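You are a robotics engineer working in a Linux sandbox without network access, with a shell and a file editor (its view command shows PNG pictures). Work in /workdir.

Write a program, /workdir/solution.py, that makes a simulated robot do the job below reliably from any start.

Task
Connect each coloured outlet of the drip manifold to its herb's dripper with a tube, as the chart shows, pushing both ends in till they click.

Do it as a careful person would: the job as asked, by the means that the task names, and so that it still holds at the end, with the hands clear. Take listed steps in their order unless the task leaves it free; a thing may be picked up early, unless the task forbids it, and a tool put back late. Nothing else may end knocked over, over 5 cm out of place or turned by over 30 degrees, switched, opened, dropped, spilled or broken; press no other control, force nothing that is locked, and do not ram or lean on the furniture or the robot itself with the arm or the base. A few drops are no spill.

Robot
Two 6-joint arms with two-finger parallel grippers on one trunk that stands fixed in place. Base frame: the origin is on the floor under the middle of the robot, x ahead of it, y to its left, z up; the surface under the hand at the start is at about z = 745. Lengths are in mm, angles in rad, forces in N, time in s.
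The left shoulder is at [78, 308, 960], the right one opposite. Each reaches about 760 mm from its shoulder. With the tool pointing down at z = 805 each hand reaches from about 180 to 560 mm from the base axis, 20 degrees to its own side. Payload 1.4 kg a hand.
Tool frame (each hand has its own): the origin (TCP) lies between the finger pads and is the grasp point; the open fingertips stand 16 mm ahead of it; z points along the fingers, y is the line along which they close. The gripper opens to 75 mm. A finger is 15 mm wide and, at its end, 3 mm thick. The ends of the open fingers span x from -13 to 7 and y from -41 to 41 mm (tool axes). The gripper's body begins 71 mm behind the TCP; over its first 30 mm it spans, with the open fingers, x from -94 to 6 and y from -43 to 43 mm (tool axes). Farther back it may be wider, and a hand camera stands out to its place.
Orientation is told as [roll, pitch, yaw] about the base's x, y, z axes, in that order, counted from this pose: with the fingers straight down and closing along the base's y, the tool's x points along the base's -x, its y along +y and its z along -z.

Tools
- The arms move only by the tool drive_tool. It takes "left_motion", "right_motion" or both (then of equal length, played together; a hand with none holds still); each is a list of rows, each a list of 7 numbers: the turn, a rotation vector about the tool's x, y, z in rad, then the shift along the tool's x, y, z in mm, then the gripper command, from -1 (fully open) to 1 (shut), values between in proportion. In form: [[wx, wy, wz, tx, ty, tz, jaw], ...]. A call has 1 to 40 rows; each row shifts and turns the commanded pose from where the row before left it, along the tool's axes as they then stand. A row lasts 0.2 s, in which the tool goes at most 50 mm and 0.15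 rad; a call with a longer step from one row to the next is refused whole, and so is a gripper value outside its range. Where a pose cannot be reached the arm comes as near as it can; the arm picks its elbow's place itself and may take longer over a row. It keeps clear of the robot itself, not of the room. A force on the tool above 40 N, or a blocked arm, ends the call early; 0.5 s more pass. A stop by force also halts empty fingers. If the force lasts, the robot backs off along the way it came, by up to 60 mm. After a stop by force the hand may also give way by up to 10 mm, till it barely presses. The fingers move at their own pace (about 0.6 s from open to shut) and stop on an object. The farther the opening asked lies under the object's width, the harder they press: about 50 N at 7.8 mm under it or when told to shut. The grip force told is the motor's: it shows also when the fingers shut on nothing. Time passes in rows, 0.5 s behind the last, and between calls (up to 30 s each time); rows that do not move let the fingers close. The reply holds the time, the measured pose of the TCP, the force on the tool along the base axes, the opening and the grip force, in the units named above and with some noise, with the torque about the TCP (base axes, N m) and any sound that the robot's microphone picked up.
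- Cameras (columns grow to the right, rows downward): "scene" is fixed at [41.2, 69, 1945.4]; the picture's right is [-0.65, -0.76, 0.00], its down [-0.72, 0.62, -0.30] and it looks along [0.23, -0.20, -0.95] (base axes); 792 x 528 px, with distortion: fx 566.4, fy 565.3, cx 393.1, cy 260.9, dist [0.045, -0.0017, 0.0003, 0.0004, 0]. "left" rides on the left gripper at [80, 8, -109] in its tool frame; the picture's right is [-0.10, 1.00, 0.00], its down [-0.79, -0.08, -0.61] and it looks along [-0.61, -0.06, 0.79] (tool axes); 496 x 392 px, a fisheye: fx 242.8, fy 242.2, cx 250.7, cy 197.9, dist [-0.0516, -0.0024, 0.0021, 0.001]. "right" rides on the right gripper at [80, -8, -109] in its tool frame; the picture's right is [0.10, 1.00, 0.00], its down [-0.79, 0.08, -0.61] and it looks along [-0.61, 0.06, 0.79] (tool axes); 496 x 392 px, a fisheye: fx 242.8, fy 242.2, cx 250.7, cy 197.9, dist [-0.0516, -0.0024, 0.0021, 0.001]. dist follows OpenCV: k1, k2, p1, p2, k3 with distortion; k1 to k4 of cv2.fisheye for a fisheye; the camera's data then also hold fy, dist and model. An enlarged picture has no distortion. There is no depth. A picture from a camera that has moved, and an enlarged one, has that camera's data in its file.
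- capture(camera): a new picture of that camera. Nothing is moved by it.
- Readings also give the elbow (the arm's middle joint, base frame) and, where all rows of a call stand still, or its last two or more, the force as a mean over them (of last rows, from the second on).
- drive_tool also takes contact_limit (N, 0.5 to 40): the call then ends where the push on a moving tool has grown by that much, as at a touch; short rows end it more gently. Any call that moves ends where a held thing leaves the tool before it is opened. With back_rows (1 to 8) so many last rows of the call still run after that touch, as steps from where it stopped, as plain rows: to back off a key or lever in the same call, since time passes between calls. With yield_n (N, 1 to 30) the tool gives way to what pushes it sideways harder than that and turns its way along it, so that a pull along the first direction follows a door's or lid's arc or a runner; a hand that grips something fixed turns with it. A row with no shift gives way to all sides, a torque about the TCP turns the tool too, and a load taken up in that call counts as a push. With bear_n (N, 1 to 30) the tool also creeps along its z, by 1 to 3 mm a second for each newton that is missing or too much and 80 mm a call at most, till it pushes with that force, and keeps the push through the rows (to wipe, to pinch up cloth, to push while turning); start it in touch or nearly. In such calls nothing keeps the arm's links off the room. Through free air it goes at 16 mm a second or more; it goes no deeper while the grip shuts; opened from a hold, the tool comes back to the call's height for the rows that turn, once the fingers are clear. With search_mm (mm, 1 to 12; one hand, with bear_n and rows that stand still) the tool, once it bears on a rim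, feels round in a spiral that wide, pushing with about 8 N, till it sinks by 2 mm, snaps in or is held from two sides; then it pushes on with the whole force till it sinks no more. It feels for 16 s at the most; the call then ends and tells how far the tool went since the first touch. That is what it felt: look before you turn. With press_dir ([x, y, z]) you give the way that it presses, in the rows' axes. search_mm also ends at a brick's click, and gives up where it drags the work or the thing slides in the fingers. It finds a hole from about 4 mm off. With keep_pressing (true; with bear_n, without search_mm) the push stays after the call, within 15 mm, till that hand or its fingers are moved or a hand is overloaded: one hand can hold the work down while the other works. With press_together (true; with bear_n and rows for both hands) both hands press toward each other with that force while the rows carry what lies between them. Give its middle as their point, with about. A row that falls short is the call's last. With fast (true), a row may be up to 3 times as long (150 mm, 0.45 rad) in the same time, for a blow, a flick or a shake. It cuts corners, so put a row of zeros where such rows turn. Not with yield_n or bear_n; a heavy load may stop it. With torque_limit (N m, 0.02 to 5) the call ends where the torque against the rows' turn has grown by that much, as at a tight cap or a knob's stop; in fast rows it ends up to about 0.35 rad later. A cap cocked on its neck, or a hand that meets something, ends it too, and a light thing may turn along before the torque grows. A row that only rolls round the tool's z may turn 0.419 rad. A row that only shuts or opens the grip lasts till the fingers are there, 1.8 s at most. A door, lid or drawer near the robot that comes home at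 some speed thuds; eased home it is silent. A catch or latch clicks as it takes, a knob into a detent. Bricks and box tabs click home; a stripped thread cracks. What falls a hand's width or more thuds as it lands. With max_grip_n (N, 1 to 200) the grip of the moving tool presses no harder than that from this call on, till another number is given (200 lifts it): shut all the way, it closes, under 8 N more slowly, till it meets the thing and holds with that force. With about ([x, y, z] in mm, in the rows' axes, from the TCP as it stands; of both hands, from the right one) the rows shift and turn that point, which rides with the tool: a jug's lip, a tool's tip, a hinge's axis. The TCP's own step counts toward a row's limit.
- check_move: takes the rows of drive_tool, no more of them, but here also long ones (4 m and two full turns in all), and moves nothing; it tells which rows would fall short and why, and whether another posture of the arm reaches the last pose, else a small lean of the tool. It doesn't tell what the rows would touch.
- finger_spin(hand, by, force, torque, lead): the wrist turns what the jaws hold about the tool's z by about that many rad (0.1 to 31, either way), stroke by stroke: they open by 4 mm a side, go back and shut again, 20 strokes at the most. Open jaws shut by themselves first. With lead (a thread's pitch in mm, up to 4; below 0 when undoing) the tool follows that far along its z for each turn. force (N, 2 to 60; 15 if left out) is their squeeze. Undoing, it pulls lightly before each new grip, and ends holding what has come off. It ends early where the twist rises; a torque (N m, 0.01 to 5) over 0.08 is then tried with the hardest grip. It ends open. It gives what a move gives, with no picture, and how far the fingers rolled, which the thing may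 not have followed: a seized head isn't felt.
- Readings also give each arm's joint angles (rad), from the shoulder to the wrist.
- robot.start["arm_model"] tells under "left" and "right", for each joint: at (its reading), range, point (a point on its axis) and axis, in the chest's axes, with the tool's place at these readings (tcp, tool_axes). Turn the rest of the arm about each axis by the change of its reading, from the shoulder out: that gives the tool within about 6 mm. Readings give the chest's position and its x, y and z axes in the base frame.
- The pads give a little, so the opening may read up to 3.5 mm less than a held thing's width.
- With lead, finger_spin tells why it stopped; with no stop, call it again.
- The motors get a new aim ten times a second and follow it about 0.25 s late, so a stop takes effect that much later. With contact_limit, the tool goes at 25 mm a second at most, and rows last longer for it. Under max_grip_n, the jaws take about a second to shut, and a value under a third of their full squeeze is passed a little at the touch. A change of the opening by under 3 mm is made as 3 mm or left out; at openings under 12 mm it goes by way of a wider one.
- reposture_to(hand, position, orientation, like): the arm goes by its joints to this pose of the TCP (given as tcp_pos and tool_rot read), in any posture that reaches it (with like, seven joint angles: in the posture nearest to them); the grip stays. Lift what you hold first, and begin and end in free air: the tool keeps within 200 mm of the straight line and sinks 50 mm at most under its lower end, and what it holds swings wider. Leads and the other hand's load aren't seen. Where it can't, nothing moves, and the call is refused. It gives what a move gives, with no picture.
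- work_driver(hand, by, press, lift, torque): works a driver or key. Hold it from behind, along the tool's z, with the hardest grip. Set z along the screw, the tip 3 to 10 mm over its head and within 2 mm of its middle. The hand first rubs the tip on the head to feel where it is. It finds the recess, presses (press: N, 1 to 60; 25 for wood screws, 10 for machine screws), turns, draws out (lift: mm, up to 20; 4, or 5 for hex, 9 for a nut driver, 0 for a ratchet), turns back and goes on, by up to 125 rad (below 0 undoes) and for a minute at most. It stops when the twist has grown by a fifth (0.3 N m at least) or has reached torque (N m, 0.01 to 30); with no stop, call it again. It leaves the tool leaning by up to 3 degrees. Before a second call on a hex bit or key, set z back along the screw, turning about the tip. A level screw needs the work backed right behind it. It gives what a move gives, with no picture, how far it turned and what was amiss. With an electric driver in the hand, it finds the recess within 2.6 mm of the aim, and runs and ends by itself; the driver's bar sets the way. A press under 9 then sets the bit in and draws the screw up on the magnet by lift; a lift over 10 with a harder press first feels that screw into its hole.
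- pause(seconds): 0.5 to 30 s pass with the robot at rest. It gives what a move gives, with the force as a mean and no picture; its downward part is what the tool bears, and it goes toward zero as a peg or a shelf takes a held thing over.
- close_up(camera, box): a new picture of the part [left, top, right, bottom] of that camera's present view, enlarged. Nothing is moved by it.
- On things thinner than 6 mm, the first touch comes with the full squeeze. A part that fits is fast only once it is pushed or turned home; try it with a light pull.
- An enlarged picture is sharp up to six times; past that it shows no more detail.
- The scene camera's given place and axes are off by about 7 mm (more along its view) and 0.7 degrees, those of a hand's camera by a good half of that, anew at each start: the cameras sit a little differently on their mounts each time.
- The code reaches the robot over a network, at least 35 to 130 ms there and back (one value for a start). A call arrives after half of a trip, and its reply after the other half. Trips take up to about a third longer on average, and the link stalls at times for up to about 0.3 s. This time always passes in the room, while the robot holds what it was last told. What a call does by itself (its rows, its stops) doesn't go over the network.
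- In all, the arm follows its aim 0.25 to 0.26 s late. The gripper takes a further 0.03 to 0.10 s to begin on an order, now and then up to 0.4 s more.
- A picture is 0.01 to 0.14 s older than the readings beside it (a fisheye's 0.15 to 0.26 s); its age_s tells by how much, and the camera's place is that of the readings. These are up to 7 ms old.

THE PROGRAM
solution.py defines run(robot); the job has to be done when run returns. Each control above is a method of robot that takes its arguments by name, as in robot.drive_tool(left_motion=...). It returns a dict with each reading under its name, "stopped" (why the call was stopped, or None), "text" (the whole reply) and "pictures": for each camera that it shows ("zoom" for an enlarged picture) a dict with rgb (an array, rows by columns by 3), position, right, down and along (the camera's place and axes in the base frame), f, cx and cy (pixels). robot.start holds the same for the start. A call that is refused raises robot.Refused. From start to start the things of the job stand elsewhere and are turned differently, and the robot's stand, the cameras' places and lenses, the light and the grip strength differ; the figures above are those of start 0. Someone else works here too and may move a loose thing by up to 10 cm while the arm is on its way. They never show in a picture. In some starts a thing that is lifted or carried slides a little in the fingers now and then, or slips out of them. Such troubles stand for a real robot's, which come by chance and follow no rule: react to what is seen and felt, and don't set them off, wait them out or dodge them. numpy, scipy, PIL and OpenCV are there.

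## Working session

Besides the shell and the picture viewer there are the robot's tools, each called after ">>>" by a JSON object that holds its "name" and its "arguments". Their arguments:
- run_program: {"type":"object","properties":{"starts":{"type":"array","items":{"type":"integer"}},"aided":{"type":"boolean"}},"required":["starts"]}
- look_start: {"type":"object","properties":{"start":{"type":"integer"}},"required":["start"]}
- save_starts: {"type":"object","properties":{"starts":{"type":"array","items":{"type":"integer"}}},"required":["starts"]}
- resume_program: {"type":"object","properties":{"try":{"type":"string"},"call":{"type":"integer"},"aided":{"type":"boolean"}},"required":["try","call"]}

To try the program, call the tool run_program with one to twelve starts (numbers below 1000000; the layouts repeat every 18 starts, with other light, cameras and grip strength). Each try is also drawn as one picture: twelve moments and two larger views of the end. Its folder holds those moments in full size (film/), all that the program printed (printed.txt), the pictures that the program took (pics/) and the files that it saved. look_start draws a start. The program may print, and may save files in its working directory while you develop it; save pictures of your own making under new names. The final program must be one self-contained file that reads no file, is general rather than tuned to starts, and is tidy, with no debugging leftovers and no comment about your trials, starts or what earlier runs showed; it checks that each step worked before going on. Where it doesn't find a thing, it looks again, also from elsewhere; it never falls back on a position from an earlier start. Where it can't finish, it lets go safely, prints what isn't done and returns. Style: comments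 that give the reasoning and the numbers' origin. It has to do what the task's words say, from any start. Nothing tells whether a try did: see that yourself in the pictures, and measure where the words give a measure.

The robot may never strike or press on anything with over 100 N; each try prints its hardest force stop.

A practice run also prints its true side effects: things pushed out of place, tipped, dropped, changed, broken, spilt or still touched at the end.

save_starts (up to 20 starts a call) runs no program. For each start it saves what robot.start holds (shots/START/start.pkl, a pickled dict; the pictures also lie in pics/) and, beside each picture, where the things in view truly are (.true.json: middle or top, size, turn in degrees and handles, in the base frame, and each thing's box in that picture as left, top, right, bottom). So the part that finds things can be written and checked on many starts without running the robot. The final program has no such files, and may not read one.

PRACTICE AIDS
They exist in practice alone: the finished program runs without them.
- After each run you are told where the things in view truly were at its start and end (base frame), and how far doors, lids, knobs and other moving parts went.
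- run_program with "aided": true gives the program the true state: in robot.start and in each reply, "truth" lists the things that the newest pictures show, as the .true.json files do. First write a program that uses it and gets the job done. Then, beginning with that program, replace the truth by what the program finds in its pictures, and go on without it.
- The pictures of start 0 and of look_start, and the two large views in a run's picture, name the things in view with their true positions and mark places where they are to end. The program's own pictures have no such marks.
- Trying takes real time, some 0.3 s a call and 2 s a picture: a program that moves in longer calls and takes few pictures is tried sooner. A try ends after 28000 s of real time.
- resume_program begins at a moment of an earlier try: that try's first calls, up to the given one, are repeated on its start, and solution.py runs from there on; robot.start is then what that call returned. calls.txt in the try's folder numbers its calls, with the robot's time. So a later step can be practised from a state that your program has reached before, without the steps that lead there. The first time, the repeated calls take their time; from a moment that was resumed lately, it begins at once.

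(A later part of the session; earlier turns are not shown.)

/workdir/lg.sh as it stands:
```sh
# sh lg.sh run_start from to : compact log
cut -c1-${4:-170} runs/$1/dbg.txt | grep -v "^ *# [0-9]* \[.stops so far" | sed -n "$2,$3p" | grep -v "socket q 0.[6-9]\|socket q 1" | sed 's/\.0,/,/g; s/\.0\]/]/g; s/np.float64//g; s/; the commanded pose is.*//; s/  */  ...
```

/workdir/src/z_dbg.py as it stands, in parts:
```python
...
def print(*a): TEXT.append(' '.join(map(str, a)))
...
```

```bash
cd /workdir && cat src/h_plan.py
```

```text
# ---------------------------------------------------------------- choosing grasps

GRASP_SLANT = 72 * DEG      # with less, the palm meets the table or the tube's arch
PUSH_SLANT = 29 * DEG       # with less, the palm kinks the tube; with more, the push bends the soft wrist
MOST_SLANT = 42 * DEG
PUSHES = (15., 22., 29., 35.)      # the tightest fit takes about 25 N, friction some more; the arm stops at 40 N
HELD_WIDTH = 13.
TUBE_SPAN = 320.            # between the faces of a loose tube's connectors
# A tube that is plugged in at one end arches over and comes down about this far away, its free connector leaning
# so far from the vertical (outlet, dripper).
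SPAN, LANDING_TILT = (250., 228.), (56 * DEG, 42 * DEG)
DETOUR = 1.5                # the cost of plugging an end into a borrowed socket first
FRONT = -92.                # the table's edge lies 110 mm or more before the manifold
AZIMUTHS = np.arange(-180, 180, 5) * DEG

Grasp = namedtuple('Grasp', 'R opening back')           # back: how far behind the connector's face the pads close
Stand = namedtuple('Stand', 'socket yaw azimuth')       # azimuth: where the tube leads from the hand


def cheapest(options, *stages):
    """Of options (cost, choice), the one that costs least with each stage's cost added. Later stages are the dearer
    ones to reckon and are skipped where an option has lost already."""
    best = (np.inf, None)
    for cost, choice in sorted(options, key=lambda option: option[0]):
        for stage in stages:
            cost += stage(choice) if cost < best[0] else 0
        if cost < best[0]:
            best = cost, choice
    return best


def grasp_pose(connector, grasp):
    """The tool pose of this grasp, as low as the table lets the fingertips get."""
    pose = Pose(connector([0, 0, -grasp.back]) - grasp.R @ PINCH, grasp.R)
    return raised(pose, max(0., TABLE - pose(hand_shape(grasp.opening)[0])[:, 2].min()))


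def shallowness(connector, grasp):
    """How far the table keeps the middle of the pads above the connector's axis."""
    return grasp_pose(connector, grasp)(PINCH)[2] - connector([0, 0, -grasp.back])[2]


def cheapest_grasp(room, arm, connector, options):
    """Options are (cost, (roll, twist, slant, opening, back)). The hand may be rolled about the connector's axis,
    and twisted about its own: closing turns the connector into line."""
    @functools.lru_cache
    def build(option):
        roll, twist, slant, opening, back = option
        R = rot(connector.z * roll) @ tool_axes(azimuth_of(-connector.z), slant - tilt_of(connector)) @ rot(UP * twist)
        return Grasp(R, opening, back), grasp_pose(connector, Grasp(R, opening, back))

    def in_view(option):      # the base plate must not hide the connector, nor must it be seen end-on
        sight = np.linspace(build(option)[1](arm.mount.t), connector(TIP), 24)
        off_end = angle_between(sight[1] - sight[0], connector.z)
        return tightness(body_distance(sight).min(), 3, 15) + 2 * tightness(off_end, 0.4, 0.8)

    cost, option = cheapest(options, lambda o: 0 if arm.margin(build(o)[1]) > 0 else np.inf,
                            lambda o: 3 * tightness(-shallowness(connector, build(o)[0]), -10, -3), in_view,
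                            lambda o: room.cost(arm, build(o)[1], o[3]),
                            lambda o: 0.1 * room.cost(arm, build(o)[1], HELD_WIDTH),      # the fingers can shut
                            lambda o: 0.3 * room.posture_cost(arm, arm.joints_for(raised(build(o)[1], 45))))
    return cost, option and build(option)[0]


def awkwardness(tilt, roll, twist, opening):
    """A roll lifts one finger off a connector that lies flat; a twisted hand needs a wider opening."""
    return (roll * np.sin(tilt) ** 3 / (22 * DEG)) ** 2 + (roll / (80 * DEG)) ** 2 + (twist / (20 * DEG)) ** 2 \
        + (0.3 + abs(twist) / (15 * DEG)) * (opening < 30)


def best_grasp(room, arm, connector, coarse=False):
    """The least cost at which this arm can take the connector for plugging, and the grasp for that."""
    tilt = tilt_of(connector)
    rolls = np.arange(-60, 61, 30 if coarse else 15) * DEG
    twists = [0.] if coarse else np.array([0, -14, 14, -28, 28]) * DEG
    slants = [s for s in np.arange(28, 93, 8) * DEG if -30 * DEG < s - tilt < 40 * DEG]
    # It ends up farther out when it is turned into line, and when it lies so flat that only the pads' ends hold it.
    back = lambda twist: OVERHANG - abs(twist) / (14 * DEG) - np.interp(tilt / DEG, [60, 85], [0, 2])
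    options = [(awkwardness(tilt, roll, twist, opening) + ((slant - GRASP_SLANT) / (25 * DEG)) ** 2,
                (roll, twist, slant, opening, back(twist)))
               for roll, twist, slant, opening in itertools.product(rolls, twists, slants, (34., 23.))]
    best = cheapest_grasp(room, arm, connector, [option for option in options if option[0] < 4])
    return best if best[0] < 4.5 else (np.inf, None)


def any_grasp(room, arm, connector):
    """Like best_grasp, but just for moving the connector to a better place: at any slant, either way round, and if
    need be by the tube behind it."""
    tilt = tilt_of(connector)
    options = [(awkwardness(tilt, roll, twist, opening) + (lean / (40 * DEG)) ** 2 + about / 6 + (back > BODY_LENGTH),
                (roll, twist + about, tilt + lean, opening, back))
               for roll, twist, about, lean, opening, back in itertools.product(
                   np.arange(-45, 46, 15) * DEG, np.array([0, -20, 20, -35, 35]) * DEG, (0, np.pi),
                   np.arange(-72, 49, 12) * DEG, (34., 23.), (13., 48.)) if abs(lean) < 50 * DEG]
    return cheapest_grasp(room, arm, connector, [option for option in options if option[0] < 6])


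def holds_well(held, slack=0.):
    """Once pivoted, the face has to clear the fingertips (10 mm) while the pads hold more than the tapered tail."""
    overhang = overhang_of(held) + offset_of(held) * np.sin(slant_of(held) - PUSH_SLANT)
    return 12.5 - 0.5 * slack < overhang < 20.5 + slack and -4 - slack < offset_of(held) < 5 + slack


# ---------------------------------------------------------------- choosing how to stand at a socket

def plug_pose(top, yaw, held, height=-SPIGOT_LENGTH):
    """The tool pose that holds the connector upright with its tip this high over a socket's top."""
    R = tool_axes(yaw, slant_of(held))
    R = turn_onto(R @ held.z, -UP) @ R
    return Pose(top + UP * height - R @ held(TIP), R)


def pushing_cost(room, arm, socket, pose, force, at):
    """The cost of a pose at a socket. The command leads it by the joints' give and has to be allowed as well, and so
    has the pose from which the hand comes down. A stretched arm is soft and rubs hard in its joints."""
    cost = room.cost(arm, pose, 26., socket)
    if cost < np.inf:
        q = arm.joints_for(pose)
        cost += 0.5 * room.posture_cost(arm, q + arm.bracing(q, force, at))
        cost += 0.3 * room.posture_cost(arm, arm.joints_for(raised(pose, 26)))
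        cost += (max(norm((pose.t - arm.kin.base)[:2]) - 480, 0) / 70) ** 2
    return cost


def best_plugging(room, arm, stands, slant=None):
    """Of stands (cost, stand), the one in which a connector is best pushed home: cost, stand and slant.

    Unless the slant is given, it is still to be set by pivoting, which ends some degrees off.
    """
    def push(choice, off=0.):
        stand, held = choice[0], held_as(choice[1] + off)
        pose = plug_pose(room.calibration.rig()(SOCKETS[stand.socket]), stand.yaw, held)
        return pushing_cost(room, arm, stand.socket, pose, -UP * PUSHES[-2], held(TIP))

    slants = PUSH_SLANT + np.array([0, 6, -8, -16, -25, -35]) * DEG if slant is None else [slant]
    offs = [lambda choice, off=off: 0.2 * min(push(choice, off * DEG), 3.) for off in (7, -7) if slant is None]
    own = lambda s: (max(s - PUSH_SLANT, 0) / (12 * DEG)) ** 2 \
        + (min(s - PUSH_SLANT, 0) / (20 * DEG)) ** 2 * (slant is None)
    cost, choice = cheapest([(cost + own(s), (stand, s)) for cost, stand in stands for s in slants], push, *offs)
    return cost, *(choice or (None, None))


def best_pivoting(room, arm, stands, slant, wanted):
    """Of stands (cost, stand), the one in which a connector is best pivoted to the wanted slant: cost, stand and
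    the hand's lean. The spigot should start about 40 degrees off the vertical at most, or it may jam."""
    def pivot(choice, ahead, height):
        (socket, yaw, _), R = choice[0], tool_axes(choice[0].yaw, choice[1])
        pose = Pose(room.calibration.rig()(SOCKETS[socket]) + way * ahead * heading(yaw) + height * UP - R @ PINCH, R)
        return 0.7 * pushing_cost(room, arm, socket, pose, -7 * way * heading(yaw), PINCH)

    way = np.sign(slant - wanted)
    liked = float(np.clip(slant - 40 * DEG, wanted, 45 * DEG)) if way > 0 else wanted
    options = [(cost + (change / (10 * DEG)) ** 2, (stand, liked + change))
               for cost, stand in stands for change in np.array([0, 6, -6, 12, -12]) * DEG]
    # The pads begin the swing 32 mm beside the socket's middle and end it 9 mm beside it.
    cost, choice = cheapest(options, lambda choice: pivot(choice, 9, 21), lambda choice: pivot(choice, 32, 15))
    return cost, *(choice or (None, None))


def tube_needed(room, first, socket, yaw):
    """How much tube it takes from the plug at first to a hand at the socket; from 265 mm on it is taut.

    The tube leaves the fingers about 70 mm from the socket on the palm's side, and bends with a radius of about 18 mm.
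    """
    back = room.calibration.rig().R @ (SOCKETS[first] - SOCKETS[socket])
    ahead, aside = back @ heading(yaw) - 70, abs(back @ heading(yaw + np.pi / 2)) - 18
    return 30 + np.hypot(np.hypot(ahead, aside), back[2]) + 18 * np.arctan2(max(aside, 0), ahead)


def tethered_stands(room, first, socket):
    """Stands for the free end of a tube that is plugged in at first. The tube leaves the hand on the palm's side;
    with the palm turned from the plug, it has to go round the hand."""
    back = azimuth_of(room.calibration.rig().R @ (SOCKETS[first] - SOCKETS[socket]))
    tautness = lambda yaw: 2 * tightness(-tube_needed(room, first, socket, yaw), -262, -205)
    return [((turn / (100 * DEG)) ** 4 + 0.2 * (turn / (80 * DEG)) ** 2 + tautness(back + turn),
             Stand(socket, back + turn, back)) for turn in np.arange(-140, 141, 10) * DEG]


def tethered_stations(room, first):
    """Stands for pivoting such a free end at any free socket. In a light grip, the tube should neither be bent
    sharply nor drag over an arch."""
    stations = []
    for socket in room.free_sockets():
        line = np.linspace(SOCKETS[first], SOCKETS[socket], 10)
        cost = 2.5 * tightness(norm(line[-1] - line[0]), 60, 125) + 0.7 * (chord_distance(line, room.arches).min() < 12)
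        stations += [(cost + own + 0.5 * ((stand.yaw - stand.azimuth) / (60 * DEG)) ** 2, stand)
                     for own, stand in tethered_stands(room, first, socket)[::2]]
    return stations


def finishing_cost(room, arm, first, second):
    """What it costs this arm to pivot the free end of the tube at first and to plug it in at second."""
    cost = best_plugging(room, arm, tethered_stands(room, first, second))[0]
    if cost < np.inf:
        cost += best_pivoting(room, arm, tethered_stations(room, first), GRASP_SLANT, PUSH_SLANT)[0]
    return cost


def pulling_stands(room, socket, azimuth):
    """Stands for pulling out a plug whose tube leads toward the azimuth. An arch that passes near the socket may get
    between the open fingers."""
    risk = 4 * tightness(chord_distance(SOCKETS[socket], room.arches)[0], 0, 110)
    return [(risk + (turn / (35 * DEG)) ** 2, Stand(socket, azimuth + turn, azimuth))
            for turn in np.arange(-70, 71, 10) * DEG]


def partner(pair, socket):
    return sum(pair) - socket


def best_shift(room, arms, pair, kept, borrowed):
    """How to move a tube's end from a borrowed socket to its own: cost, arm, the stand to pull in, and the slant.

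    A plug stands upright, so it can be taken at just the slant that its own socket asks for.
    """
    def shift(arm):
        cost, _, slant = best_plugging(room, arm, tethered_stands(room, kept, partner(pair, kept)))
        pull, stand, _ = best_plugging(room, arm, pulls, slant) if cost < np.inf else (np.inf, None, None)
        return cost + pull, arm, stand, slant

    room = room.with_tube(pair, kept)
    pulls = pulling_stands(room, borrowed, azimuth_of(room.calibration.rig().R @ (SOCKETS[kept] - SOCKETS[borrowed])))
    return min(map(shift, arms), key=lambda option: option[0])


def onward_costs(room, arms, pair, first):
    """For each arm that may hold the free end of the tube at first: the cost of all that is left to do, and the
    socket which that end goes to."""
    def detour(second):      # a short arch may topple, and one that lies across others is in the hand's way
        line = np.linspace(SOCKETS[first], SOCKETS[second], 10)
        span, crosses = norm(line[-1] - line[0]), chord_distance(line, room.arches).min() < 12
        cost = DETOUR + 3 * tightness(span, 60, 125) + 1.5 * crosses
        return cost + best_shift(room, arms, pair, second, first)[0] if span < 260 else np.inf

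    room = room.with_tube(pair, first)
    seconds = [(0., partner(pair, first))] if first in pair else [(detour(second), second) for second in pair]
    return {arm: cheapest(seconds, lambda second: finishing_cost(room, arm, first, second)) for arm in arms}


# ---------------------------------------------------------------- choosing where a tube comes to lie

def flat_at(point, azimuth):
    """A connector lying on the table with its tube toward the azimuth."""
    return placed([point[0], point[1], TABLE + BODY_RADIUS], -heading(azimuth))


def landing(room, socket, azimuth):
    """How the free connector comes to rest when the tube is laid from this socket toward the azimuth."""
    tilt = LANDING_TILT[socket >= COUNT]
    axis = np.sin(tilt) * heading(azimuth) - np.cos(tilt) * UP
    face = room.calibration.rig()(SOCKETS[socket]) + SPAN[socket >= COUNT] * heading(azimuth)
    return placed([face[0], face[1], TABLE + resting_height(axis)], axis)


def is_clear(room, connector, by=0.):
    points = room.calibration.rig().inverse()(connector([TIP, TAIL / 2, TAIL * 1.4]))
    return rig_distance(points, room.filled).min() > by


def lands_freely(room, connector):
    """On bare table, between its edge and the planter's back."""
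    return FRONT < room.calibration.rig().inverse()(connector(TIP))[0] < 228 and is_clear(room, connector, 8)


def landing_costs(room, arms, pair, first):
    """For each of the azimuths in which the free end may lie: the cost of taking it there and of all that follows."""
    onward = [(cost, arm) for arm, (cost, _) in onward_costs(room, arms, pair, first).items()]
    room, least = room.with_tube(pair, first), min(cost for cost, _ in onward)
    costs = np.full(len(AZIMUTHS), least + 9)      # from a bad place it can be had only by way of more handling
    for i, azimuth in enumerate(AZIMUTHS):
        free_end = landing(room, first, azimuth)
        if least < np.inf and lands_freely(room, free_end):
            costs[i] = min(costs[i], cheapest(onward, lambda arm: best_grasp(room, arm, free_end, coarse=True)[0])[0])
    return costs


def laying_costs(room, socket):
    """For each of the azimuths: the cost of setting a hanging end down that way and drawing the tube to the socket.

    That line should lead away from the arches, or the hand drags one along, and end on bare table.
    """
    costs = []
    for azimuth in AZIMUTHS:
        line = SOCKETS[socket] + np.outer(np.arange(0, 301, 30), room.calibration.rig().R.T @ heading(azimuth))
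        clear = chord_distance(line, room.arches)
        dragging, over_edge = max(min(clear[0], 75) + 15 - clear[1:].min(), 0), max(FRONT - line[-1, 0], 0)
        on_rig, behind_rig = rig_distance(line[-1:] * [1, 1, 0] + 20 * UP, ())[0] < 0, line[-1, 0] > 250
        costs.append((dragging / 15) ** 2 + (over_edge / 25) ** 2 + 1.5 * on_rig + 3 * behind_rig)
    return np.array(costs)


def with_laying_reach(room, arm, stands):
    """The stands with what it costs this arm to reach out till the hanging end, 120 mm from the hand, is set down."""
    def cost(socket, yaw, azimuth):
        out = (room.calibration.rig()(SOCKETS[socket]) + 290 * heading(azimuth) - 120 * heading(yaw) - arm.kin.base)[:2]
        roll = abs(wrap(yaw - azimuth_of(out)))
        return 3 * tightness(-norm(out), -660, -530) + 2 * tightness(-roll, -150 * DEG, -105 * DEG)
    return [(own + cost(*stand), stand) for own, stand in stands if cost(*stand) < np.inf]


def trailing_stands(socket, costs_at):
    """For each yaw, the stand with the best azimuth for a loose tube; costs_at(turns) gives each azimuth's cost."""
    stands = []
    for yaw in AZIMUTHS[::2]:
        turns = wrap(yaw - AZIMUTHS)
        costs = costs_at(turns) + (turns / (50 * DEG)) ** 2 + np.where(np.abs(turns) > 66 * DEG, np.inf, 0)
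        stands.append((float(costs.min()), Stand(socket, yaw, AZIMUTHS[costs.argmin()])))
    return stands


def loose_stations(room, arm):
    """Stands for pivoting a loose tube's connector at any free socket."""
    stations = []
    for socket in room.free_sockets():
        laying = laying_costs(room, socket)
        stations += [option for option in trailing_stands(socket, lambda turns: laying)[::2] if option[0] < 4]
    return with_laying_reach(room, arm, stations)


def starting_stands(room, socket, landings):
    """Stands for a tube's first end, each behind the cost of what follows from it (landings, by azimuth)."""
    def costs_at(turns):
        # The tube's stiffness draws the free end about a third of the way to the hand's yaw, give or take 8 degrees.
        misses = wrap(AZIMUTHS - (AZIMUTHS + 0.35 * turns)[:, None]) / (8 * DEG + 0.05 * np.abs(turns)[:, None])
        shares = np.exp(-0.5 * misses ** 2)
        return laying + shares @ np.minimum(landings, 1e3) / shares.sum(1)

    laying = laying_costs(room, socket)
    return [option for option in trailing_stands(socket, costs_at) if option[0] < 100]


def starting_cost(room, arm, stands):
    """What it costs this arm to pivot a loose tube's connector, to plug it in one of these stands, and all the rest."""
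    return best_plugging(room, arm, with_laying_reach(room, arm, stands))[0] \
        + best_pivoting(room, arm, loose_stations(room, arm), GRASP_SLANT, PUSH_SLANT)[0]


def leaving_slant(held):
    """The slant with which the tube leaves the hand: where the connector's is small, the palm turns it aside."""
    slant = slant_of(held)
    return slant if slant < -25 * DEG else max(slant, 55 * DEG)


def release_pose(bed, held, turn, lean):
    """The tool pose that holds the connector just over the bed, with the tube leading the same way."""
    R = tool_axes(azimuth_of(-bed.z) + turn + np.pi * (leaving_slant(held) < 0), lean)
    lowest = min((R @ held(TIP))[2], (R @ held(TAIL))[2], (R @ held.t)[2] - BODY_RADIUS, (R @ PINCH)[2] - 10)
    return Pose([*(bed.t - R @ held.t)[:2], TABLE + 4 - lowest], R)


def best_release(room, arm, held, beds, *stages):
    """Of beds (cost, connector pose), the one in which the held connector is best let go, and the tool pose for it."""
    options = [(cost + (turn / (30 * DEG)) ** 2 + ((abs(slant_of(held) - lean) - tilt_of(bed)) / (50 * DEG)) ** 2,
                (bed, release_pose(bed, held, turn, lean)))
               for (cost, bed), turn, lean in itertools.product(beds, np.array([0, -25, 25, -50, 50]) * DEG,
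                                                                np.array([-25, -10, 10, 30]) * DEG)]
    return cheapest(options, lambda choice: room.cost(arm, choice[1], 30.), *stages)[1] or (None, None)


def best_bed(room, arm, arms, held, others):
    """Where to put down a loose tube so that one of its ends can be taken well: the bed of the held end and the
    tool pose to let go in."""
    rig, beds, near_ends = room.calibration.rig(), [], {}
    for x, y, side, azimuth in itertools.product((-50, 0, 50), (320, 370, 420), (-1, 1), np.arange(-80, 81, 20) * DEG):
        near = flat_at(rig([x, side * y, 0]), azimuth)
        far = flat_at(near.t + TUBE_SPAN * heading(azimuth), azimuth + np.pi)
        tube = rig.inverse()(np.linspace(near.t, far.t, 11))
        cost = (azimuth / (60 * DEG)) ** 2 + sum(norm(c.t - near.t) < 45 for c in others) \
            + tightness(rig_distance(tube, room.filled).min(), -30, 20) + max(0., np.abs(tube[:, 1]).max() - 480) / 50
        for bed, doubt in ((near, 0), (far, 1)):      # the end that hangs comes down less surely
            beds.append((cost + doubt + norm(bed.t - arm.pose.t) / 400, bed))
            near_ends[bed] = near
    taking = functools.lru_cache(lambda near: min(best_grasp(room, other, near, coarse=True)[0] for other in arms))
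    beds = [bed for bed in beds if bed[0] < 8]
    return best_release(room, arm, held, beds, lambda choice: taking(near_ends[choice[0]]))
```

```bash
cd /workdir && cat src/f_arm.py src/z_dbg.py exp.py res.py
```

```text
# ---------------------------------------------------------------- calibration

class Calibration:
    """Kalman filter for where the rig stands and for what each arm's readings miss.

    The readings come from the motors, so each joint has an unknown offset, the shoulder sags with reach, and the
    camera sits a little off its mount. Every picture of the rig tells the camera's true pose and so improves these.
    """
    PER_ARM = 13

    def __init__(self, rig):
        self.state = np.r_[rig.t, azimuth_of(rig.R[:, 0]), np.zeros(2 * self.PER_ARM)]
        # Doubts as the data sheet gives them: scene camera about 20 mm at the table, tool 2 to 6 degrees over six
        # joints, camera mount 4 mm and 0.4 degrees.
        arm = np.r_[[1.6 * DEG] * 6, [3.5] * 3, [0.4 * DEG] * 3, 0.15 * DEG]
        self.cover = np.diag(np.r_[15, 15, 1, 1.5 * DEG, arm, arm] ** 2)

    def own(self, hand):
        first = 4 + self.PER_ARM * HANDS.index(hand)
        return np.arange(first, first + self.PER_ARM)

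    def rig(self, state=None):
        state = self.state if state is None else state
        return Pose(state[:3], rot(UP * state[3]))

    def offsets(self, hand, q, state=None):
        own = (self.state if state is None else state)[self.own(hand)]
        reach = UPPER_ARM * np.sin(q[1]) + FOREARM * np.sin(q[1] + q[2])
        return own[:6] + np.eye(6)[1] * (own[12] + 0.1 * DEG) * (reach - 300) / 100

    def camera(self, arm, q, state=None):
        own = (self.state if state is None else state)[self.own(arm.hand)]
        tool = Pose(*arm.kin.pose(q + self.offsets(arm.hand, q, state)))
        return tool @ arm.mount.nudged(own[6:12], arm.mount.t)

    def mismatch(self, arm, q, seen, state):
        """The nudge about the camera that takes its modelled pose in the rig's frame to the seen one."""
        model = self.rig(state).inverse() @ self.camera(arm, q, state)
        return np.r_[seen.t - model.t, rotvec(seen.R @ model.R.T)]

    def rates(self, arm, q, seen, state):
        now, rates = self.mismatch(arm, q, seen, state), np.zeros((6, len(state)))
        for i in np.r_[0:4, self.own(arm.hand)]:
            rates[:, i] = (now - self.mismatch(arm, q, seen, state + 1e-4 * np.eye(len(state))[i])) / 1e-4
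        return now, rates

    def doubt(self, arm):
        """How far off (mm, degrees) the camera's present pose relative to the rig may be."""
        _, rates = self.rates(arm, arm.q, self.rig().inverse() @ self.camera(arm, arm.q), self.state)
        variance = np.diag(rates @ self.cover @ rates.T)
        return np.sqrt(variance[:3].max()) + 1.5, np.sqrt(variance[3:].max()) / DEG + 0.4

    def learn(self, arm, seen, information):
        """Takes in one sighting of the camera's pose in the rig's frame; an implausible one is refused."""
        # Play in the gears leaves about 1 mm and 0.25 degrees that no offset explains.
        noise = np.linalg.inv(spread(1., 0.25)) + np.linalg.inv(information + spread(30, 10))
        state = self.state
        for _ in range(3):
            miss, rates = self.rates(arm, arm.q, seen, state)
            miss = miss + rates @ (state - self.state)
            weight = np.linalg.inv(rates @ self.cover @ rates.T + noise)
            gain = self.cover @ rates.T @ weight
            state = self.state + gain @ miss
        if miss @ weight @ miss > 40:
            return False
        self.state, self.cover = state, self.cover - gain @ rates @ self.cover
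        return True


# ---------------------------------------------------------------- moving an arm

# Both measured from command against reading: how far friction holds a joint behind its command, and the torque
# (N mm) that a joint gives for each radian by which the command leads it.
FRICTION_LAG = np.array([0.1, 0.25, 0.22, 0.18, 0.2, 0.14]) * DEG
STIFFNESS = np.array([80., 80., 80., 12., 10., 10.]) * 1000
JAW_OPEN, JAW_SHUT = -1., 1.
PARKED = np.array([-1.45, -0.25, 1.75, 1.45, np.pi / 2, 0.])      # folded, hand high, turned out to its own side
FINGER_FRONT, FINGER_TIP = 5., 16.5          # the fingers' side toward the camera (x) and their ends (z)


class Trouble(Exception):
    """A step did not work; the caller decides whether to try again."""


def jaw_for(opening):
    return 1 - 2 * opening / 75


def finger_thickness(z):
    return np.interp(z, [-55, -42, -10, 16], [27, 24, 10, 3])


class Arm:
    """One arm and its camera. Poses given to it and told by it are true ones, by the calibration."""

    def __init__(self, robot, hand):
        self.robot, self.hand, self.kin = robot, hand, Kinematics(robot.start, hand)
        self.calibration, self.jaw, self.droop, self.clicks, self.pops = None, JAW_OPEN, np.zeros(6), 0, 0
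        self.take_readings(robot.start)
        self.aim, self.aim_known = self.read, True
        self.lens = View(robot.start['pictures'][hand])
        self.mount = self.read.inverse() @ Pose(self.lens.position, self.lens.axes)

    def take_readings(self, reply):
        tool = Rotation.from_euler('xyz', reply[self.hand + '_tool_rot']).as_matrix() @ tool_axes(0.)
        self.read = Pose(reply[self.hand + '_tcp_pos'], tool)
        q = self.kin.joints(self.read.t, self.read.R)
        self.q = np.array(reply[self.hand + '_joint angles'])[JOINTS] if q is None else q
        self.width = reply[self.hand + '_gripper_width']
        self.force = np.array(reply[self.hand + '_wrist_force'])  #dbg
        self.clicks += any(sound in str(reply.get('heard', '')) for sound in ('snap', 'click'))
        self.pops += 'pop' in str(reply.get('heard', ''))

    @property
    def pose(self):
        return Pose(*self.kin.pose(self.q + self.calibration.offsets(self.hand, self.q)))

    def joints_for(self, pose):
        """The readings at which the tool truly has this pose, or None."""
        q = self.kin.joints(pose.t, pose.R)
        return None if q is None else q - self.calibration.offsets(self.hand, q)

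    def margin(self, pose):
        q = self.joints_for(pose)
        return -1. if q is None else self.kin.margin(q)

    def bracing(self, q, force, at):
        """How far each joint's command has to lead so that the point at (tool axes) pushes with this force.

        The wrist is several times softer than the shoulder, so a command that merely lies deeper would push askew.
        """
        tcp, R, points, axes = self.kin.chain(q)
        return (axes * np.cross(tcp + R @ at - points, force)).sum(1) / STIFFNESS

    def give(self, direction, at):
        """How many mm the point at gives way for each newton in this direction."""
        return float(self.bracing(self.q, direction, at) ** 2 @ STIFFNESS)

    def rows(self, path):
        steps = [a.inverse() @ b for a, b in zip([self.aim] + path, path)]
        return [[float(x) for x in (*rotvec(s.R), *s.t, self.jaw)] for s in steps]

    def drive(self, path, **options):
        """Runs through these commanded poses, or raises Trouble if the arm is stopped or falls short.

        The rows are steps, so the robot's commanded pose has to be kept track of. After a stop it goes on from where
        the tool is; after falling short, it does so in position or in turn, whichever was missed.
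        """
        for first in range(0, len(path), 40):
            part = path[first:first + 40]
            try:
                reply = self.robot.drive_tool(**{self.hand + '_motion': self.rows(part)}, **options)
            except self.robot.Refused as refusal:
                raise Trouble(f'a move was refused: {refusal}')
            self.take_readings(reply)
            self.aim, short = part[-1], re.search(r'short by ([\d.]+) mm', reply['text'])
            if reply['stopped'] or (short and float(short[1]) > 0):
                self.aim, self.aim_known = self.read, False
                raise Trouble(reply['stopped'] or 'the arm fell short')
            if short:
                self.aim, self.aim_known = Pose(self.aim.t, self.read.R), False

    def path_through(self, stations, speed):
        """Commanded poses, at most speed mm apart, with the joints turning evenly from one station to the next."""
        first, path = self.kin.joints(self.aim.t, self.aim.R), []
        first = self.q if first is None else first
        for last in stations:
            at = lambda s: Pose(*self.kin.pose(first + s * (last - first)))
            probe = [at(s) for s in np.linspace(0, 1, 9)]
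            steps = [a.inverse() @ b for a, b in zip(probe, probe[1:])]
            count = int(8.4 * max(max(norm(s.t) / speed, norm(rotvec(s.R)) / 0.14) for s in steps)) + 1
            path += [at(s) for s in np.arange(1, count + 1) / count]
            first = last
        return path + path[-1:]      # the last row lets the arm come to rest

    def move(self, *poses, speed=45., force=None, at=None, free=True):
        """Goes through these poses to the last, where it pushes with force, if that is given.

        Each joint is led by its friction lag. After a move through free air, what it still missed corrects the droop;
        only in part, since every move also has a random error of about 0.8 mm.
        """
        targets = [self.joints_for(pose) for pose in poses]
        if targets[-1] is None or self.kin.margin(targets[-1]) < -0.08:
            raise Trouble('a pose is out of reach')
        targets = [q for q in targets if q is not None]
        way = targets[-1] - ([self.q] + targets)[-2]
        lead = np.sign(way) * FRICTION_LAG * (np.abs(way) > 0.06 * DEG)
        if force is not None:
            lead = lead + self.bracing(targets[-1], force, at)
        commands = [self.within_limits(q) for q in targets[:-1] + [targets[-1] + lead]]
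        self.drive(self.path_through(commands, speed))
        if free and force is None and self.aim_known:
            droop = self.droop + np.clip(0.4 * (targets[-1] - self.q), -0.6 * DEG, 0.6 * DEG)
            self.droop = np.clip(droop, -DEG, DEG)      # more than that is an error in the tracked command
            self.aim = Pose(*self.kin.pose(commands[-1] - droop + self.droop))
        elif free and force is None:
            self.aim, self.aim_known = Pose(*self.kin.pose(self.q + lead + self.droop)), True

    def stir(self, pose, forces, at):
        """Stays in this pose, in touch with something, while the point at pushes with one force after the other."""
        q = self.joints_for(pose)
        self.drive(self.path_through([self.within_limits(q + self.bracing(q, force, at)) for force in forces], 8.))

    def within_limits(self, q):
        return np.clip(q + self.droop, self.kin.low + 0.005, self.kin.high - 0.005)

    def settle(self, pose, within, speed=20.):
        for _ in range(3):
            self.move(pose, speed=speed)
            if norm(self.pose.t - pose.t) < within:
                break

    def grip(self, jaw, **options):
        self.jaw = jaw
        self.drive([self.aim], **options)

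    def true_view(self, picture):
        view = View(picture)
        told = Pose(*self.kin.pose(self.q)) @ self.mount
        true = self.calibration.camera(self, self.q) @ told.inverse() @ Pose(view.position, view.axes)
        view.position, view.axes = true.t, true.R
        return view

    def look(self):
        return self.true_view(self.robot.capture(camera=self.hand)['pictures'][self.hand])

    def look_closely(self, points, border):
        """An enlarged picture of these points with border mm around them."""
        camera = self.calibration.camera(self, self.q)
        self.lens.position, self.lens.axes = camera.t, camera.R
        box = self.lens.box_around(points, border)
        return self.true_view(self.robot.close_up(camera=self.hand, box=box)['pictures']['zoom'])

    def sight_rig(self, view):
        """Finds the rig in this picture and learns from it. Returns the rig's pose in the picture's frame, or None."""
        found = locate_rig(view, self.calibration.rig(), *self.calibration.doubt(self), hidden=self.hides())
        if found is None:
            return None
        rig, _, information = found
        seen = rig.inverse() @ Pose(view.position, view.axes)
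        if not self.calibration.learn(self, seen, information):
            return None
        camera = self.calibration.camera(self, self.q)
        view.position, view.axes = camera.t, camera.R
        return camera @ seen.inverse()

    def hides(self):
        """A test of which points this hand's own fingers or body hide from its camera."""
        to_tool, half = self.pose.inverse(), self.width / 2

        def hidden(view, points):
            eye = to_tool(view.position)
            rays = to_tool(points) - eye
            share = (FINGER_FRONT - eye[0]) / np.minimum(rays[..., 0], -1e-6)      # where a ray passes the fingers
            y, z = np.abs(eye[1] + share * rays[..., 1]), eye[2] + share * rays[..., 2]
            return (z < -55) | ((z < FINGER_TIP) & (y > half - 0.5) & (y < half + finger_thickness(z)))
        return hidden

import pickle, traceback, time as _time
np.set_printoptions(precision=1, suppress=True, linewidth=200)
LOG = []; NOTES = []; TEXT = []; SNAPS = {}
import builtins
def print(*a): TEXT.append(' '.join(map(str, a)))
def say(*a):
    print(*a)
    if any(k in str(a[0]) for k in ('TROUBLE','AGAIN','RELAY','MOVE','recover','END','POP','READ')): builtins.print(*a)
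class Enough(Exception): pass
class Spy:
    def __init__(s, robot, pics=False):
        s._r = robot; s.start = robot.start; s.Refused = robot.Refused; s._pics = pics; s.truth = []; s.n = 0; s.t = 0; s.box = None; s.grip = None; s.troubles = 0; s.job = None
        LOG.append(('start', {}, dict(robot.start)))
    def __getattr__(s, name):
        def f(**k):
            if s.job is not None: SNAPS[s.n] = pickle.dumps(snap(s.job))
            r = getattr(s._r, name)(**k); s.n += 1; s.t = r.get('time', s.t)
            if 'truth' in r: s.truth = r['truth']
            if 'left_gripper_force' in r: s.grip = (r['left_gripper_force'], r['right_gripper_force'])
            LOG.append((name, k, {a: b for a, b in r.items() if s._pics or a != 'pictures'}))
            odd = [f'{a}={b}' for a, b in r.items() if (a == 'stopped' and b) or not (a.startswith(('left_', 'right_', 'chest')) or a in ('stopped', 'text', 'pictures', 'time', 'truth') or 'allow a turn' in a)]
            odd = [o for o in odd if not o.startswith(('taken', 'stopped in row', 'stops so far')) and 'times; it has' not in o]
            if odd and name != 'check_move': print('     #', s.n, str(odd)[:260])
            return r
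        return f
    def film(s):
        if s.box: note('scene', View(s.close_up(camera='scene', box=s.box)['pictures']['zoom']))
    def hanging(s, arm):
        if not s.truth: return
        s.capture(camera='scene'); R=tool_axes(azimuth_of(-arm.pose.R[:,0]))
        print('  hanging', [((np.array(t['centre'])-arm.pose.t)@R*[-1,1,-1]).round().tolist()+[t['centre'][2]] for t in s.truth if 'conn' in t['name'] and 60<norm((np.array(t['centre'])-arm.pose.t)[:2])<260 and abs(t['centre'][2]-752)>1.5 and t['centre'][2] not in (807,855)])
    def trouble(s):
        s.troubles += 1
        if s.troubles > MAX_TROUBLES: raise Enough()
    def near(s, p):
        c = [t for t in s.truth if 'conn' in t['name']]
        if not c: return None
        t = min(c, key=lambda t: norm(np.array(t['centre']) - p)); return t['centre'], t.get('yaw'), t.get('tilt')
def note(tag, view, **k):
    d = dict(view.__dict__); d.pop('soft'); d['rgb'] = cv2.imencode('.png', view.rgb)[1]
    NOTES.append((tag, len(LOG) - 1, d, {a: ((b.t, b.R) if isinstance(b, Pose) else [(c.t, c.R) for c in b] if a == 'conns' else b) for a, b in k.items()}))
def save_log():
    open('dbg.txt', 'w').write('\n'.join(TEXT))
    pickle.dump(LOG, open('log.pkl', 'wb')); pickle.dump(NOTES, open('notes.pkl', 'wb')); pickle.dump(SNAPS, open('snaps.pkl', 'wb'))

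def plain(x):
    if isinstance(x, Pose): return ('#Pose', x.t, x.R)
    if isinstance(x, Stand): return ('#Stand', *x)
    if isinstance(x, Arm): return ('#Arm', x.hand)
    if isinstance(x, list): return [plain(a) for a in x]
    if isinstance(x, dict): return {k: plain(a) for k, a in x.items()}
    return x
def unplain(x, J):
    if isinstance(x, tuple) and x and isinstance(x[0], str) and x[0][0] == '#':
        return Pose(*x[1:]) if x[0] == '#Pose' else Stand(*x[1:]) if x[0] == '#Stand' else J.arms[HANDS.index(x[1])]
    if isinstance(x, list): return [unplain(a, J) for a in x]
    if isinstance(x, dict): return {k: unplain(a, J) for k, a in x.items()}
    return x
def snap(J):
    own = lambda o, *but: plain({k: v for k, v in o.__dict__.items() if k not in but})
    if J.room is None: return None
    return dict(job=own(J, 'robot', 'arms', 'room', 'reading', 'faults'), arms=[own(a, 'robot', 'kin', 'lens', 'calibration') for a in J.arms],
                room=own(J.room, 'calibration'), cal=own(J.room.calibration), box=J.robot.box, n=J.robot.n)
def restore(robot, start, S):
    for p in start['pictures'].values(): p['rgb'] = np.zeros(p['rgb'], np.uint8)
    robot.start = start; J = Job(robot); J.room = Room(Calibration(Pose(0 * UP)))
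    J.__dict__.update(unplain(S['job'], J)); J.room.__dict__.update(unplain(S['room'], J)); J.room.calibration.__dict__.update(S['cal'])
    for a, d in zip(J.arms, S['arms']): a.__dict__.update(unplain(d, J)); a.calibration = J.room.calibration
    robot.box = S['box']; robot.n = S['n']; robot.job = J; LOG[:] = [('start', {}, {})] * (S['n'] + 1)
    return J

def watch(J, arm, top):
    was = J.held; n = len(TEXT); t = J.see_both(arm, J.stand.socket, top, [was, was.nudged(np.r_[0, 0, 0, 0, -12 * DEG, 0], PINCH)]); del TEXT[n:]
    h = J.held; d = slant_of(h) - slant_of(was); Q = np.array([[np.cos(d), np.sin(d)], [-np.sin(d), np.cos(d)]])
    c = np.linalg.solve(np.eye(2) - Q, h.t[::2] - Q @ was.t[::2]) if abs(d) > 0.02 else np.zeros(2)
    print(f'       -> slant {slant_of(h) / DEG:.1f} lat {h.z[1] / DEG:.1f} over {overhang_of(h):.1f} offset {offset_of(h):.1f} centre', c, 'tip', tool_axes(J.stand.yaw).T @ ((arm.pose @ h)(TIP) - t) * [-1, 1, -1], f'lean {lean_of(arm.pose.R) / DEG:.1f}', J.robot.near(arm.pose.t))
Job.watch = watch
MAX_TROUBLES=10
_run=run
def run(robot):
    robot=Spy(robot)
    try: _run(robot); robot.film()
    except Enough: pass
    finally: say('END', robot.job.room and len(robot.job.room.filled), 'cpu', round(_time.process_time())); save_log()
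# python res.py RUN:START CALL body.py  -> solution.py that resumes with the job's state as J
exec(open('/workdir/dev.py').read()); exec(open('/workdir/src/z_dbg.py').read())
import base64, zlib, copy
r,N,body=sys.argv[1],int(sys.argv[2]),sys.argv[3]
cache=f'/workdir/v/snap_{r}_{N}.pkl'
if os.path.exists(cache): st,S=pickle.load(open(cache,'rb'))
else:
    L=log(r); st=L[0][2]
    if os.path.exists(rundir(r)+'/snaps.pkl'):
        S=pickle.loads(pickle.load(open(rundir(r)+'/snaps.pkl','rb'))[N])
        if not st: st=start(int(rundir(r).split('start')[1].split('_')[0]))
    else:
        class R: pass
        rb=R(); rb.start=st; rb.n=N; J=Job(rb); NT={n:(t,v,k) for t,n,v,k in notes(r,lambda x:x[1]<=N and x[0] in('survey','zone','rig','both'),raw=True)}
        first=[v for v in NT.values() if v[2].get('rig')][0][2]['rig']; J.room=Room(Calibration(Pose([*first.t[:2],TABLE]))); lags={a:[] for a in J.arms}
        for a in J.arms: a.calibration=J.room.calibration
        for n in range(1,N+1):
            name,k,rep=L[n]
            for a in J.arms:
                if a.hand+'_motion' in k:
                    J.working=a; a.take_readings(rep)
                    for row in k[a.hand+'_motion']: a.aim=a.aim@Pose(row[3:6],rot(np.array(row[:3]))); a.jaw=row[6]
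                    sh=re.search(r'short by ([\d.]+) mm', rep['text'])
                    if rep['stopped'] or (sh and float(sh[1])>0): a.aim=a.read
                    elif sh: a.aim=Pose(a.aim.t,a.read.R)
                    elif norm(a.force)<2.5: lags[a].append(a.kin.joints(a.aim.t,a.aim.R)-a.q)
            if n in NT and NT[n][2].get('rig'):
                t,d,kk=NT[n]; a=J.working
                if t=='both': J.held=kk['tool'].inverse()@kk['conn']; continue
                v=mkview(d); f=locate_rig(v,kk['rig'],2,0.5,None)
                if f: J.room.calibration.learn(a,f[0].inverse()@Pose(v.position,v.axes),f[2])
        for a in J.arms: a.droop=np.median(lags[a][-14:],0); a.clicks=a.pops=0
        rb.box=[k['box'] for name,k,_ in L if name=='close_up' and k['camera']=='scene'][0]
        S=snap(J)
    st={k:v for k,v in st.items() if k!='truth'}; st['pictures']={k:dict(p,rgb=p['rgb'].shape) for k,p in st['pictures'].items()}
    pickle.dump((st,S),open(cache,'wb'))
blob=base64.b85encode(zlib.compress(pickle.dumps((st,S)))).decode()
src=''.join(open(f).read() for f in sorted(glob.glob('/workdir/src/[a-z]_*.py')))
open('/workdir/solution.py','w').write(src+f'''
MAX_TROUBLES=8
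def run(robot):
    import base64, zlib
    robot=Spy(robot); J=restore(robot,*pickle.loads(zlib.decompress(base64.b85decode({blob!r}))))
    try: body(J,J.working,robot)
    except Enough: pass
    finally: save_log()
'''+open(body).read())
```

```bash
cd /workdir && sh lg.sh 048_start111 800 845 170 | head -80; cat sn2.py | head -30
```

```text
 lower out 300 height 340 far [141.8 271. 269.7] launch 0.80 44
 held slant 76.1 lat 0.0 face [12.3 -0.1 16.6] over 15.0 q 0.83 tilt 39.6 w 12.6 None
 pivot push 3.0 short 2.6 tilt 32/-18 off [-0. 0.1 -2.6] give 5.3 (12.3, 0.1)
 pivot push 3.5 short 1.6 tilt 22/-18 off [-0. 0.6 -1.3] give 5.3 (12.1, 0.0)
 pivot push 3.8 short 1.8 tilt 12/-18 off [0. 0.6 0.3] give 5.3 (12.6, 0.0)
 pivot push 4.1 short -3.5 tilt -10/-18 off [-0. 0.9 0. ] give 5.3 (10.8, 0.1)
 pivot push 3.5 short -1.3 tilt -21/-18 off [-0. 0.8 2.2] give 5.3 (10.4, 0.0)
 held slant 23.3 lat 0.2 face [ 1.5 -0.1 29.8] over 21.0 q 0.90 tilt 13.9 w 12.8 None
 carry 0 yaw 50 az 70 lean 23 n=1479 
 lower out 300 height 302 far [ 34.7 364.8 232.1] launch 0.82 50
 held slant 23.3 lat -0.0 face [ 1.3 -0.4 29.8] over 20.9 q 0.84 tilt 0.3 w 12.8 None
 held slant 24.4 lat 0.2 face [ 1.1 -0.4 31. ] over 21.8 q 0.86 tilt 1.2 w 12.8 None
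 entry drop 0.0 None
 held slant 24.4 lat 0.4 face [ 1.2 -0.2 30.7] over 21.6 q 0.82 tilt 0.2 w 12.8 None
 touch: top-tip [ 2.3 -5.3 -0. ] moved [ 1.1 1.8 -2.3] None
 entry drop 3.0 None
 press 15.0 0 [ 0.5 -1.4 12. ] [328.6 -25.7 788.1] None
 # 1498 ['heard=snap']
 press 22.0 0 [ 1.8 -2.1 19.4] [327.6 -25.7 782.3] None
 press 22.0 0 [ 2.3 -2.5 20.6] [327.5 -25. 780.8] None
 held slant 24.6 lat 0.5 face [ 1. -0. 30.8] over 21.6 q 0.77 tilt 0.3 w 12.8 None
 plugged 0 n=1501 t=2273.8
 candidates [(6.6, -34, 360, 7), (0.1, 94, 415, 6)]
 E2 left 1507 landed 264 err 7 tilt 66 askew 4 cost 1.1
 grasp slant 68 twist 0 roll 0 lean 2 open 34 back 16
 rest q 0.88 tilt 69 az 74 [ 91.4 406.4 9.4] None
 grasp slant 68 twist 0 roll 0 lean -1 open 34 back 16
 rest q 0.94 tilt 67 az 74 [ 90.8 404.1 8.2] None
 rest q 0.93 tilt 65 az 74 [ 91.1 404.3 7.1] None
 miss 1.6 [ 0.4 -2.1 2.9] [0. 0.4 1.1]
 held slant 62.4 lat 0.1 face [12.4 0.3 16.7] over 15.9 q 0.82 tilt 63.0 w 12.6 None
 carry 7 yaw -132 az -152 lean 29 n=1517 need 106
 held slant 62.4 lat -0.5 face [13.2 0.1 18.4] over 17.4 q 0.68 tilt 33.4 w 12.6 None
 pivot push 3.0 short 0.8 tilt 21/-4 off [ 0. -0.7 -2. ] give 5.7 (12.3, 0.0)
 pivot push 3.1 short 1.6 tilt 11/-4 off [-0. -0.9 -1. ] give 5.7 (12.4, 0.1)
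 pivot push 3.4 short -11.9 tilt -29/-4 off [0. 0.6 6.1] give 5.8 (9.5, 0.2)
 held slant 39.6 lat -0.6 face [ 5.7 0.5 26.8] over 18.7 q 0.76 tilt 11.1 w 12.9 None
 carry 8 yaw -110 az 170 lean 40 n=1532 need 180
# python sn2.py COLS WIDTH run:start/sel,sel ...
exec(open('/workdir/dev.py').read())
ims=[]
for a in sys.argv[3:]:
    r,_,sel=a.partition('/'); sel=[s for s in sel.split(',') if s]
    def want(nt):
        for s in sel:
            if s.isdigit():
                if nt[1]==int(s): return True
            elif s[0].isdigit() and '-' in s:
                a,b=map(int,s.split('-'))
                if a<=nt[1]<=b: return True
            elif s==nt[0]: return True
        return not sel
    ims+=[show_note(n) for n in notes(r,want)]
mont(ims,'/workdir/v/a.png',int(sys.argv[1]),int(sys.argv[2]))
```

```bash
cd /workdir && python sn2.py 3 520 048:111/760-842 && echo ok
```

```text
ok
```

View /workdir/v/a.png

```text
read_image /workdir/v/a.png failed: ret.returncode=1, ret.stderr=b'convert: the picture is 1560x4680 pixels; each side may be at most 4096\n'
```

```bash
cd /workdir && cat lg.sh; grep -n "TUBE\|E2\|plugged\|AGAIN\|TROUBLE\|MOVE\|RELAY\|REGRASP\|put down\|recover\|carry\|SHIFT" runs/048_start111/dbg.txt | cut -c1-130 | sed -n 30,110p
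```

```text
# sh lg.sh run_start from to : compact log
cut -c1-${4:-170} runs/$1/dbg.txt | grep -v "^ *# [0-9]* \[.stops so far" | sed -n "$2,$3p" | grep -v "socket q 0.[6-9]\|socket q 1" | sed 's/\.0,/,/g; s/\.0\]/]/g; s/np.float64//g; s/; the commanded pose is.*//; s/  */ /g; s/left hand out of reach, approached as far as the arm can/OOR/; s/right hand out of reach, approached as far as the arm can/OOR/'
192:  carry 12 yaw -110 az -120 lean 10 n=432 
209:  plugged 12 n=453 t=686.6
217: E2 left 491 landed 67 err -4 tilt 71 askew 176 cost inf
218:MOVE right 491
225:  put down at [  61.9 -371.9    7.5] 80 500
227: E2 left 513 landed 221 err 33 tilt 93 askew -7 cost inf
228:MOVE right 513
235:  put down at [  61.9 -371.9    7.5] 80 522
238: E2 right 539 landed 212 err -1 tilt 51 askew -22 cost 2.4
246:  carry 3 yaw -54 az -54 lean 45 n=549 need 153
256:  carry 2 yaw -52 az -62 lean 37 n=566 need 197
272:  plugged 2 n=589 t=875.4
273:SHIFT right 12 cost 0.8 yaw 88 az 118 slant 29 591
276:TROUBLE the fingers get no good hold 598
277:SHIFT right 12 cost 2.3 yaw 88 az 118 slant 29 602
281:TROUBLE stopped in row 5 (right hand): the force on the tool passed its limit at 40 N (the readings are from after the stop); 
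282:SHIFT right 12 cost 3.7 yaw 98 az 118 slant 29 613
286:  carry 11 yaw 100 az 130 lean 33 n=623 need 153
302:  plugged 11 n=645 t=948.2
303:TUBE (6, 12) right [inf 2.8] [ -62.6 -471.5    6.3] 647 951.5
311:  carry 1 yaw 40 az 40 lean 36 n=659 
323:  carry 12 yaw -110 az -95 lean 22 n=680 
340:  plugged 12 n=704 t=1044.0
342: E2 right 713 landed 240 err 12 tilt 59 askew -4 cost 0.7
350:  carry 5 yaw -38 az -18 lean 35 n=724 need 102
360:  carry 6 yaw 52 az 12 lean 32 n=741 need 125
376:  plugged 6 n=761 t=1120.6
377:TUBE (5, 13) right [inf 3.3] [  15.1 -380.1    6.4] 763 1123.6
381:TROUBLE the connector is not where it was seen 765
383:TUBE (5, 13) right [inf 3.3] [ -61.8 -307.3    6.5] 780 1153.4
391:  carry 0 yaw -40 az -35 lean 45 n=791 
402:  carry 13 yaw -110 az -120 lean 24 n=810 
421:  AGAIN the connector does not click 838
424:TROUBLE the connector has slid in the fingers 842
425:  put down at [ -50.  -370.     6.5] 0 845
429:TUBE (5, 13) right [inf 4.7] [ -30.9 -382.7    6.3] 891 1359.0
437:  carry 1 yaw 40 az 40 lean 37 n=901 
450:  carry 13 yaw -90 az -110 lean 30 n=922 
469:  AGAIN the connector does not click 950
472:TROUBLE the connector has slid in the fingers 954
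473:  put down at [ -50.  -370.     6.3] 0 957
476:TUBE (5, 13) right [inf 5.6] [ -35.4 -384.9    6.3] 975 1503.9
486:  carry 1 yaw 40 az 40 lean 37 n=990 
504:  carry 13 yaw -120 az -120 lean 28 n=1016 
525:  plugged 13 n=1043 t=1611.4
527: E2 right 1050 landed 237 err -6 tilt 77 askew 21 cost 1.8
535:  carry 5 yaw -56 az -46 lean 29 n=1060 need 125
544:  carry 5 yaw -56 az -46 lean 38 n=1078 need 125
560:  plugged 5 n=1097 t=1681.4
561:TUBE (4, 10) right [8.5 4.5] [  24.5 -310.8    6.4] 1099 1684.6
569:  carry 0 yaw -40 az -35 lean 45 n=1110 
579:  carry 8 yaw 120 az 115 lean 27 n=1127 
596:  plugged 8 n=1150 t=1765.9
598: E2 right 1159 landed 237 err -7 tilt 51 askew -4 cost 4.5
608:  carry 1 yaw 20 az 20 lean 32 n=1174 need 96
621:  carry 10 yaw 101 az 91 lean 38 n=1194 need 108
637:  plugged 10 n=1215 t=1851.5
638:SHIFT right 8 cost 1.3 yaw -59 az -89 slant 29 1217
642:  carry 4 yaw 59 az 29 lean 30 n=1229 need 118
662:  plugged 4 n=1251 t=1907.8
663:TUBE (3, 9) right [8.5 6.6] [-37.1 318.2   6.6] 1253 1910.9
671:  carry 0 yaw 60 az 60 lean 45 n=1263 
682:  carry 7 yaw 110 az 120 lean 21 n=1281 
699:  plugged 7 n=1304 t=1991.6
701: E2 right 1312 landed 233 err -7 tilt 52 askew 5 cost 6.2
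713:TROUBLE the hand does not get down to the connector 1329
715: E2 right 1339 landed 246 err 0 tilt 62 askew 4 cost 8.1
727:  carry 0 yaw 28 az 28 lean 23 n=1360 need 100
738:  carry 9 yaw 111 az 91 lean 26 n=1379 need 114
758:  plugged 9 n=1403 t=2129.5
759:SHIFT right 7 cost 3.4 yaw -39 az -89 slant 29 1405
763:  carry 3 yaw 56 az 36 lean 28 n=1415 need 113
783:  plugged 3 n=1437 t=2184.4
784:TUBE (0, 8) left [1.6 0.5] [-13.4 432.    6.6] 1439 2187.2
792:  REGRASP 12.6 1449
799:  carry 0 yaw 40 az 40 lean 37 n=1461 
810:  carry 0 yaw 50 az 70 lean 23 n=1479 
827:  plugged 0 n=1501 t=2273.8
829: E2 left 1507 landed 264 err 7 tilt 66 askew 4 cost 1.1
837:  carry 7 yaw -132 az -152 lean 29 n=1517 need 106
845:  carry 8 yaw -110 az 170 lean 40 n=1532 need 180
```

```bash
cd /workdir && python sn2.py 3 520 048:111/742-766,816-819,838 && python -c "
from PIL import Image; print(Image.open('/workdir/v/a.png').size)"; sh lg.sh 048_start111 402 425 170
```

```text
(1560, 2080)
 carry 13 yaw -110 az -120 lean 24 n=810 
 lower out 300 height 443 far [ -5.3 -384.1 232.8] launch 0.79 -114
 held slant 26.3 lat 0.2 face [ 6.5 -0.3 26.1] over 19.5 q 0.65 tilt 1.9 w 12.8 None
 held slant 31.5 lat 0.3 face [ 6.5 0. 27.4] over 20.4 q 0.68 tilt 5.4 w 12.8 None
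 entry drop 0.0 None
 held slant 32.0 lat -0.6 face [ 5.9 -0.2 27.9] over 20.6 q 0.89 tilt 1.3 w 12.8 None
 touch: top-tip [ 1.4 -3.1 -0. ] moved [-0.4 -1.7 -1.4] None
 entry drop 2.6 None
 press 15.0 0 [-1.4 -0.3 13.1] [ 438.9 -415.4 836.2] None
 press 22.0 0 [ 1.9 -1.7 21.6] [ 438.7 -414.7 834.7] None
 press 29.0 0 [-1.6 -2. 26.7] [ 436.6 -413.2 829.8] None
 press 29.0 5 [-0.5 -2.1 28.6] [ 436.1 -414.2 827.6] None
 press 29.0 -5 [-0.2 1.1 27.3] [ 435.7 -413.9 825.9] None
 press 35.0 0 [-2.5 -2.7 31.7] [ 436.4 -411.1 819.1] None
 press 35.0 5 [-0.6 -4.1 34.7] [ 436.2 -413.4 818. ] None
 press 35.0 -5 [-1.6 1.3 33.8] [ 435.1 -414.8 817.7] None
 AGAIN the connector does not click 838
 held slant 10.6 lat -1.8 face [ 2.4 -1.5 13. ] over 5.6 q 0.54 tilt 20.4 w 12.9 None
Setback with the tube from outlet 6 to dripper 7 (counted from the left): the connector has slid in the fingers
TROUBLE the connector has slid in the fingers 842
 put down at [ -50. -370. 6.5] 0 845
```

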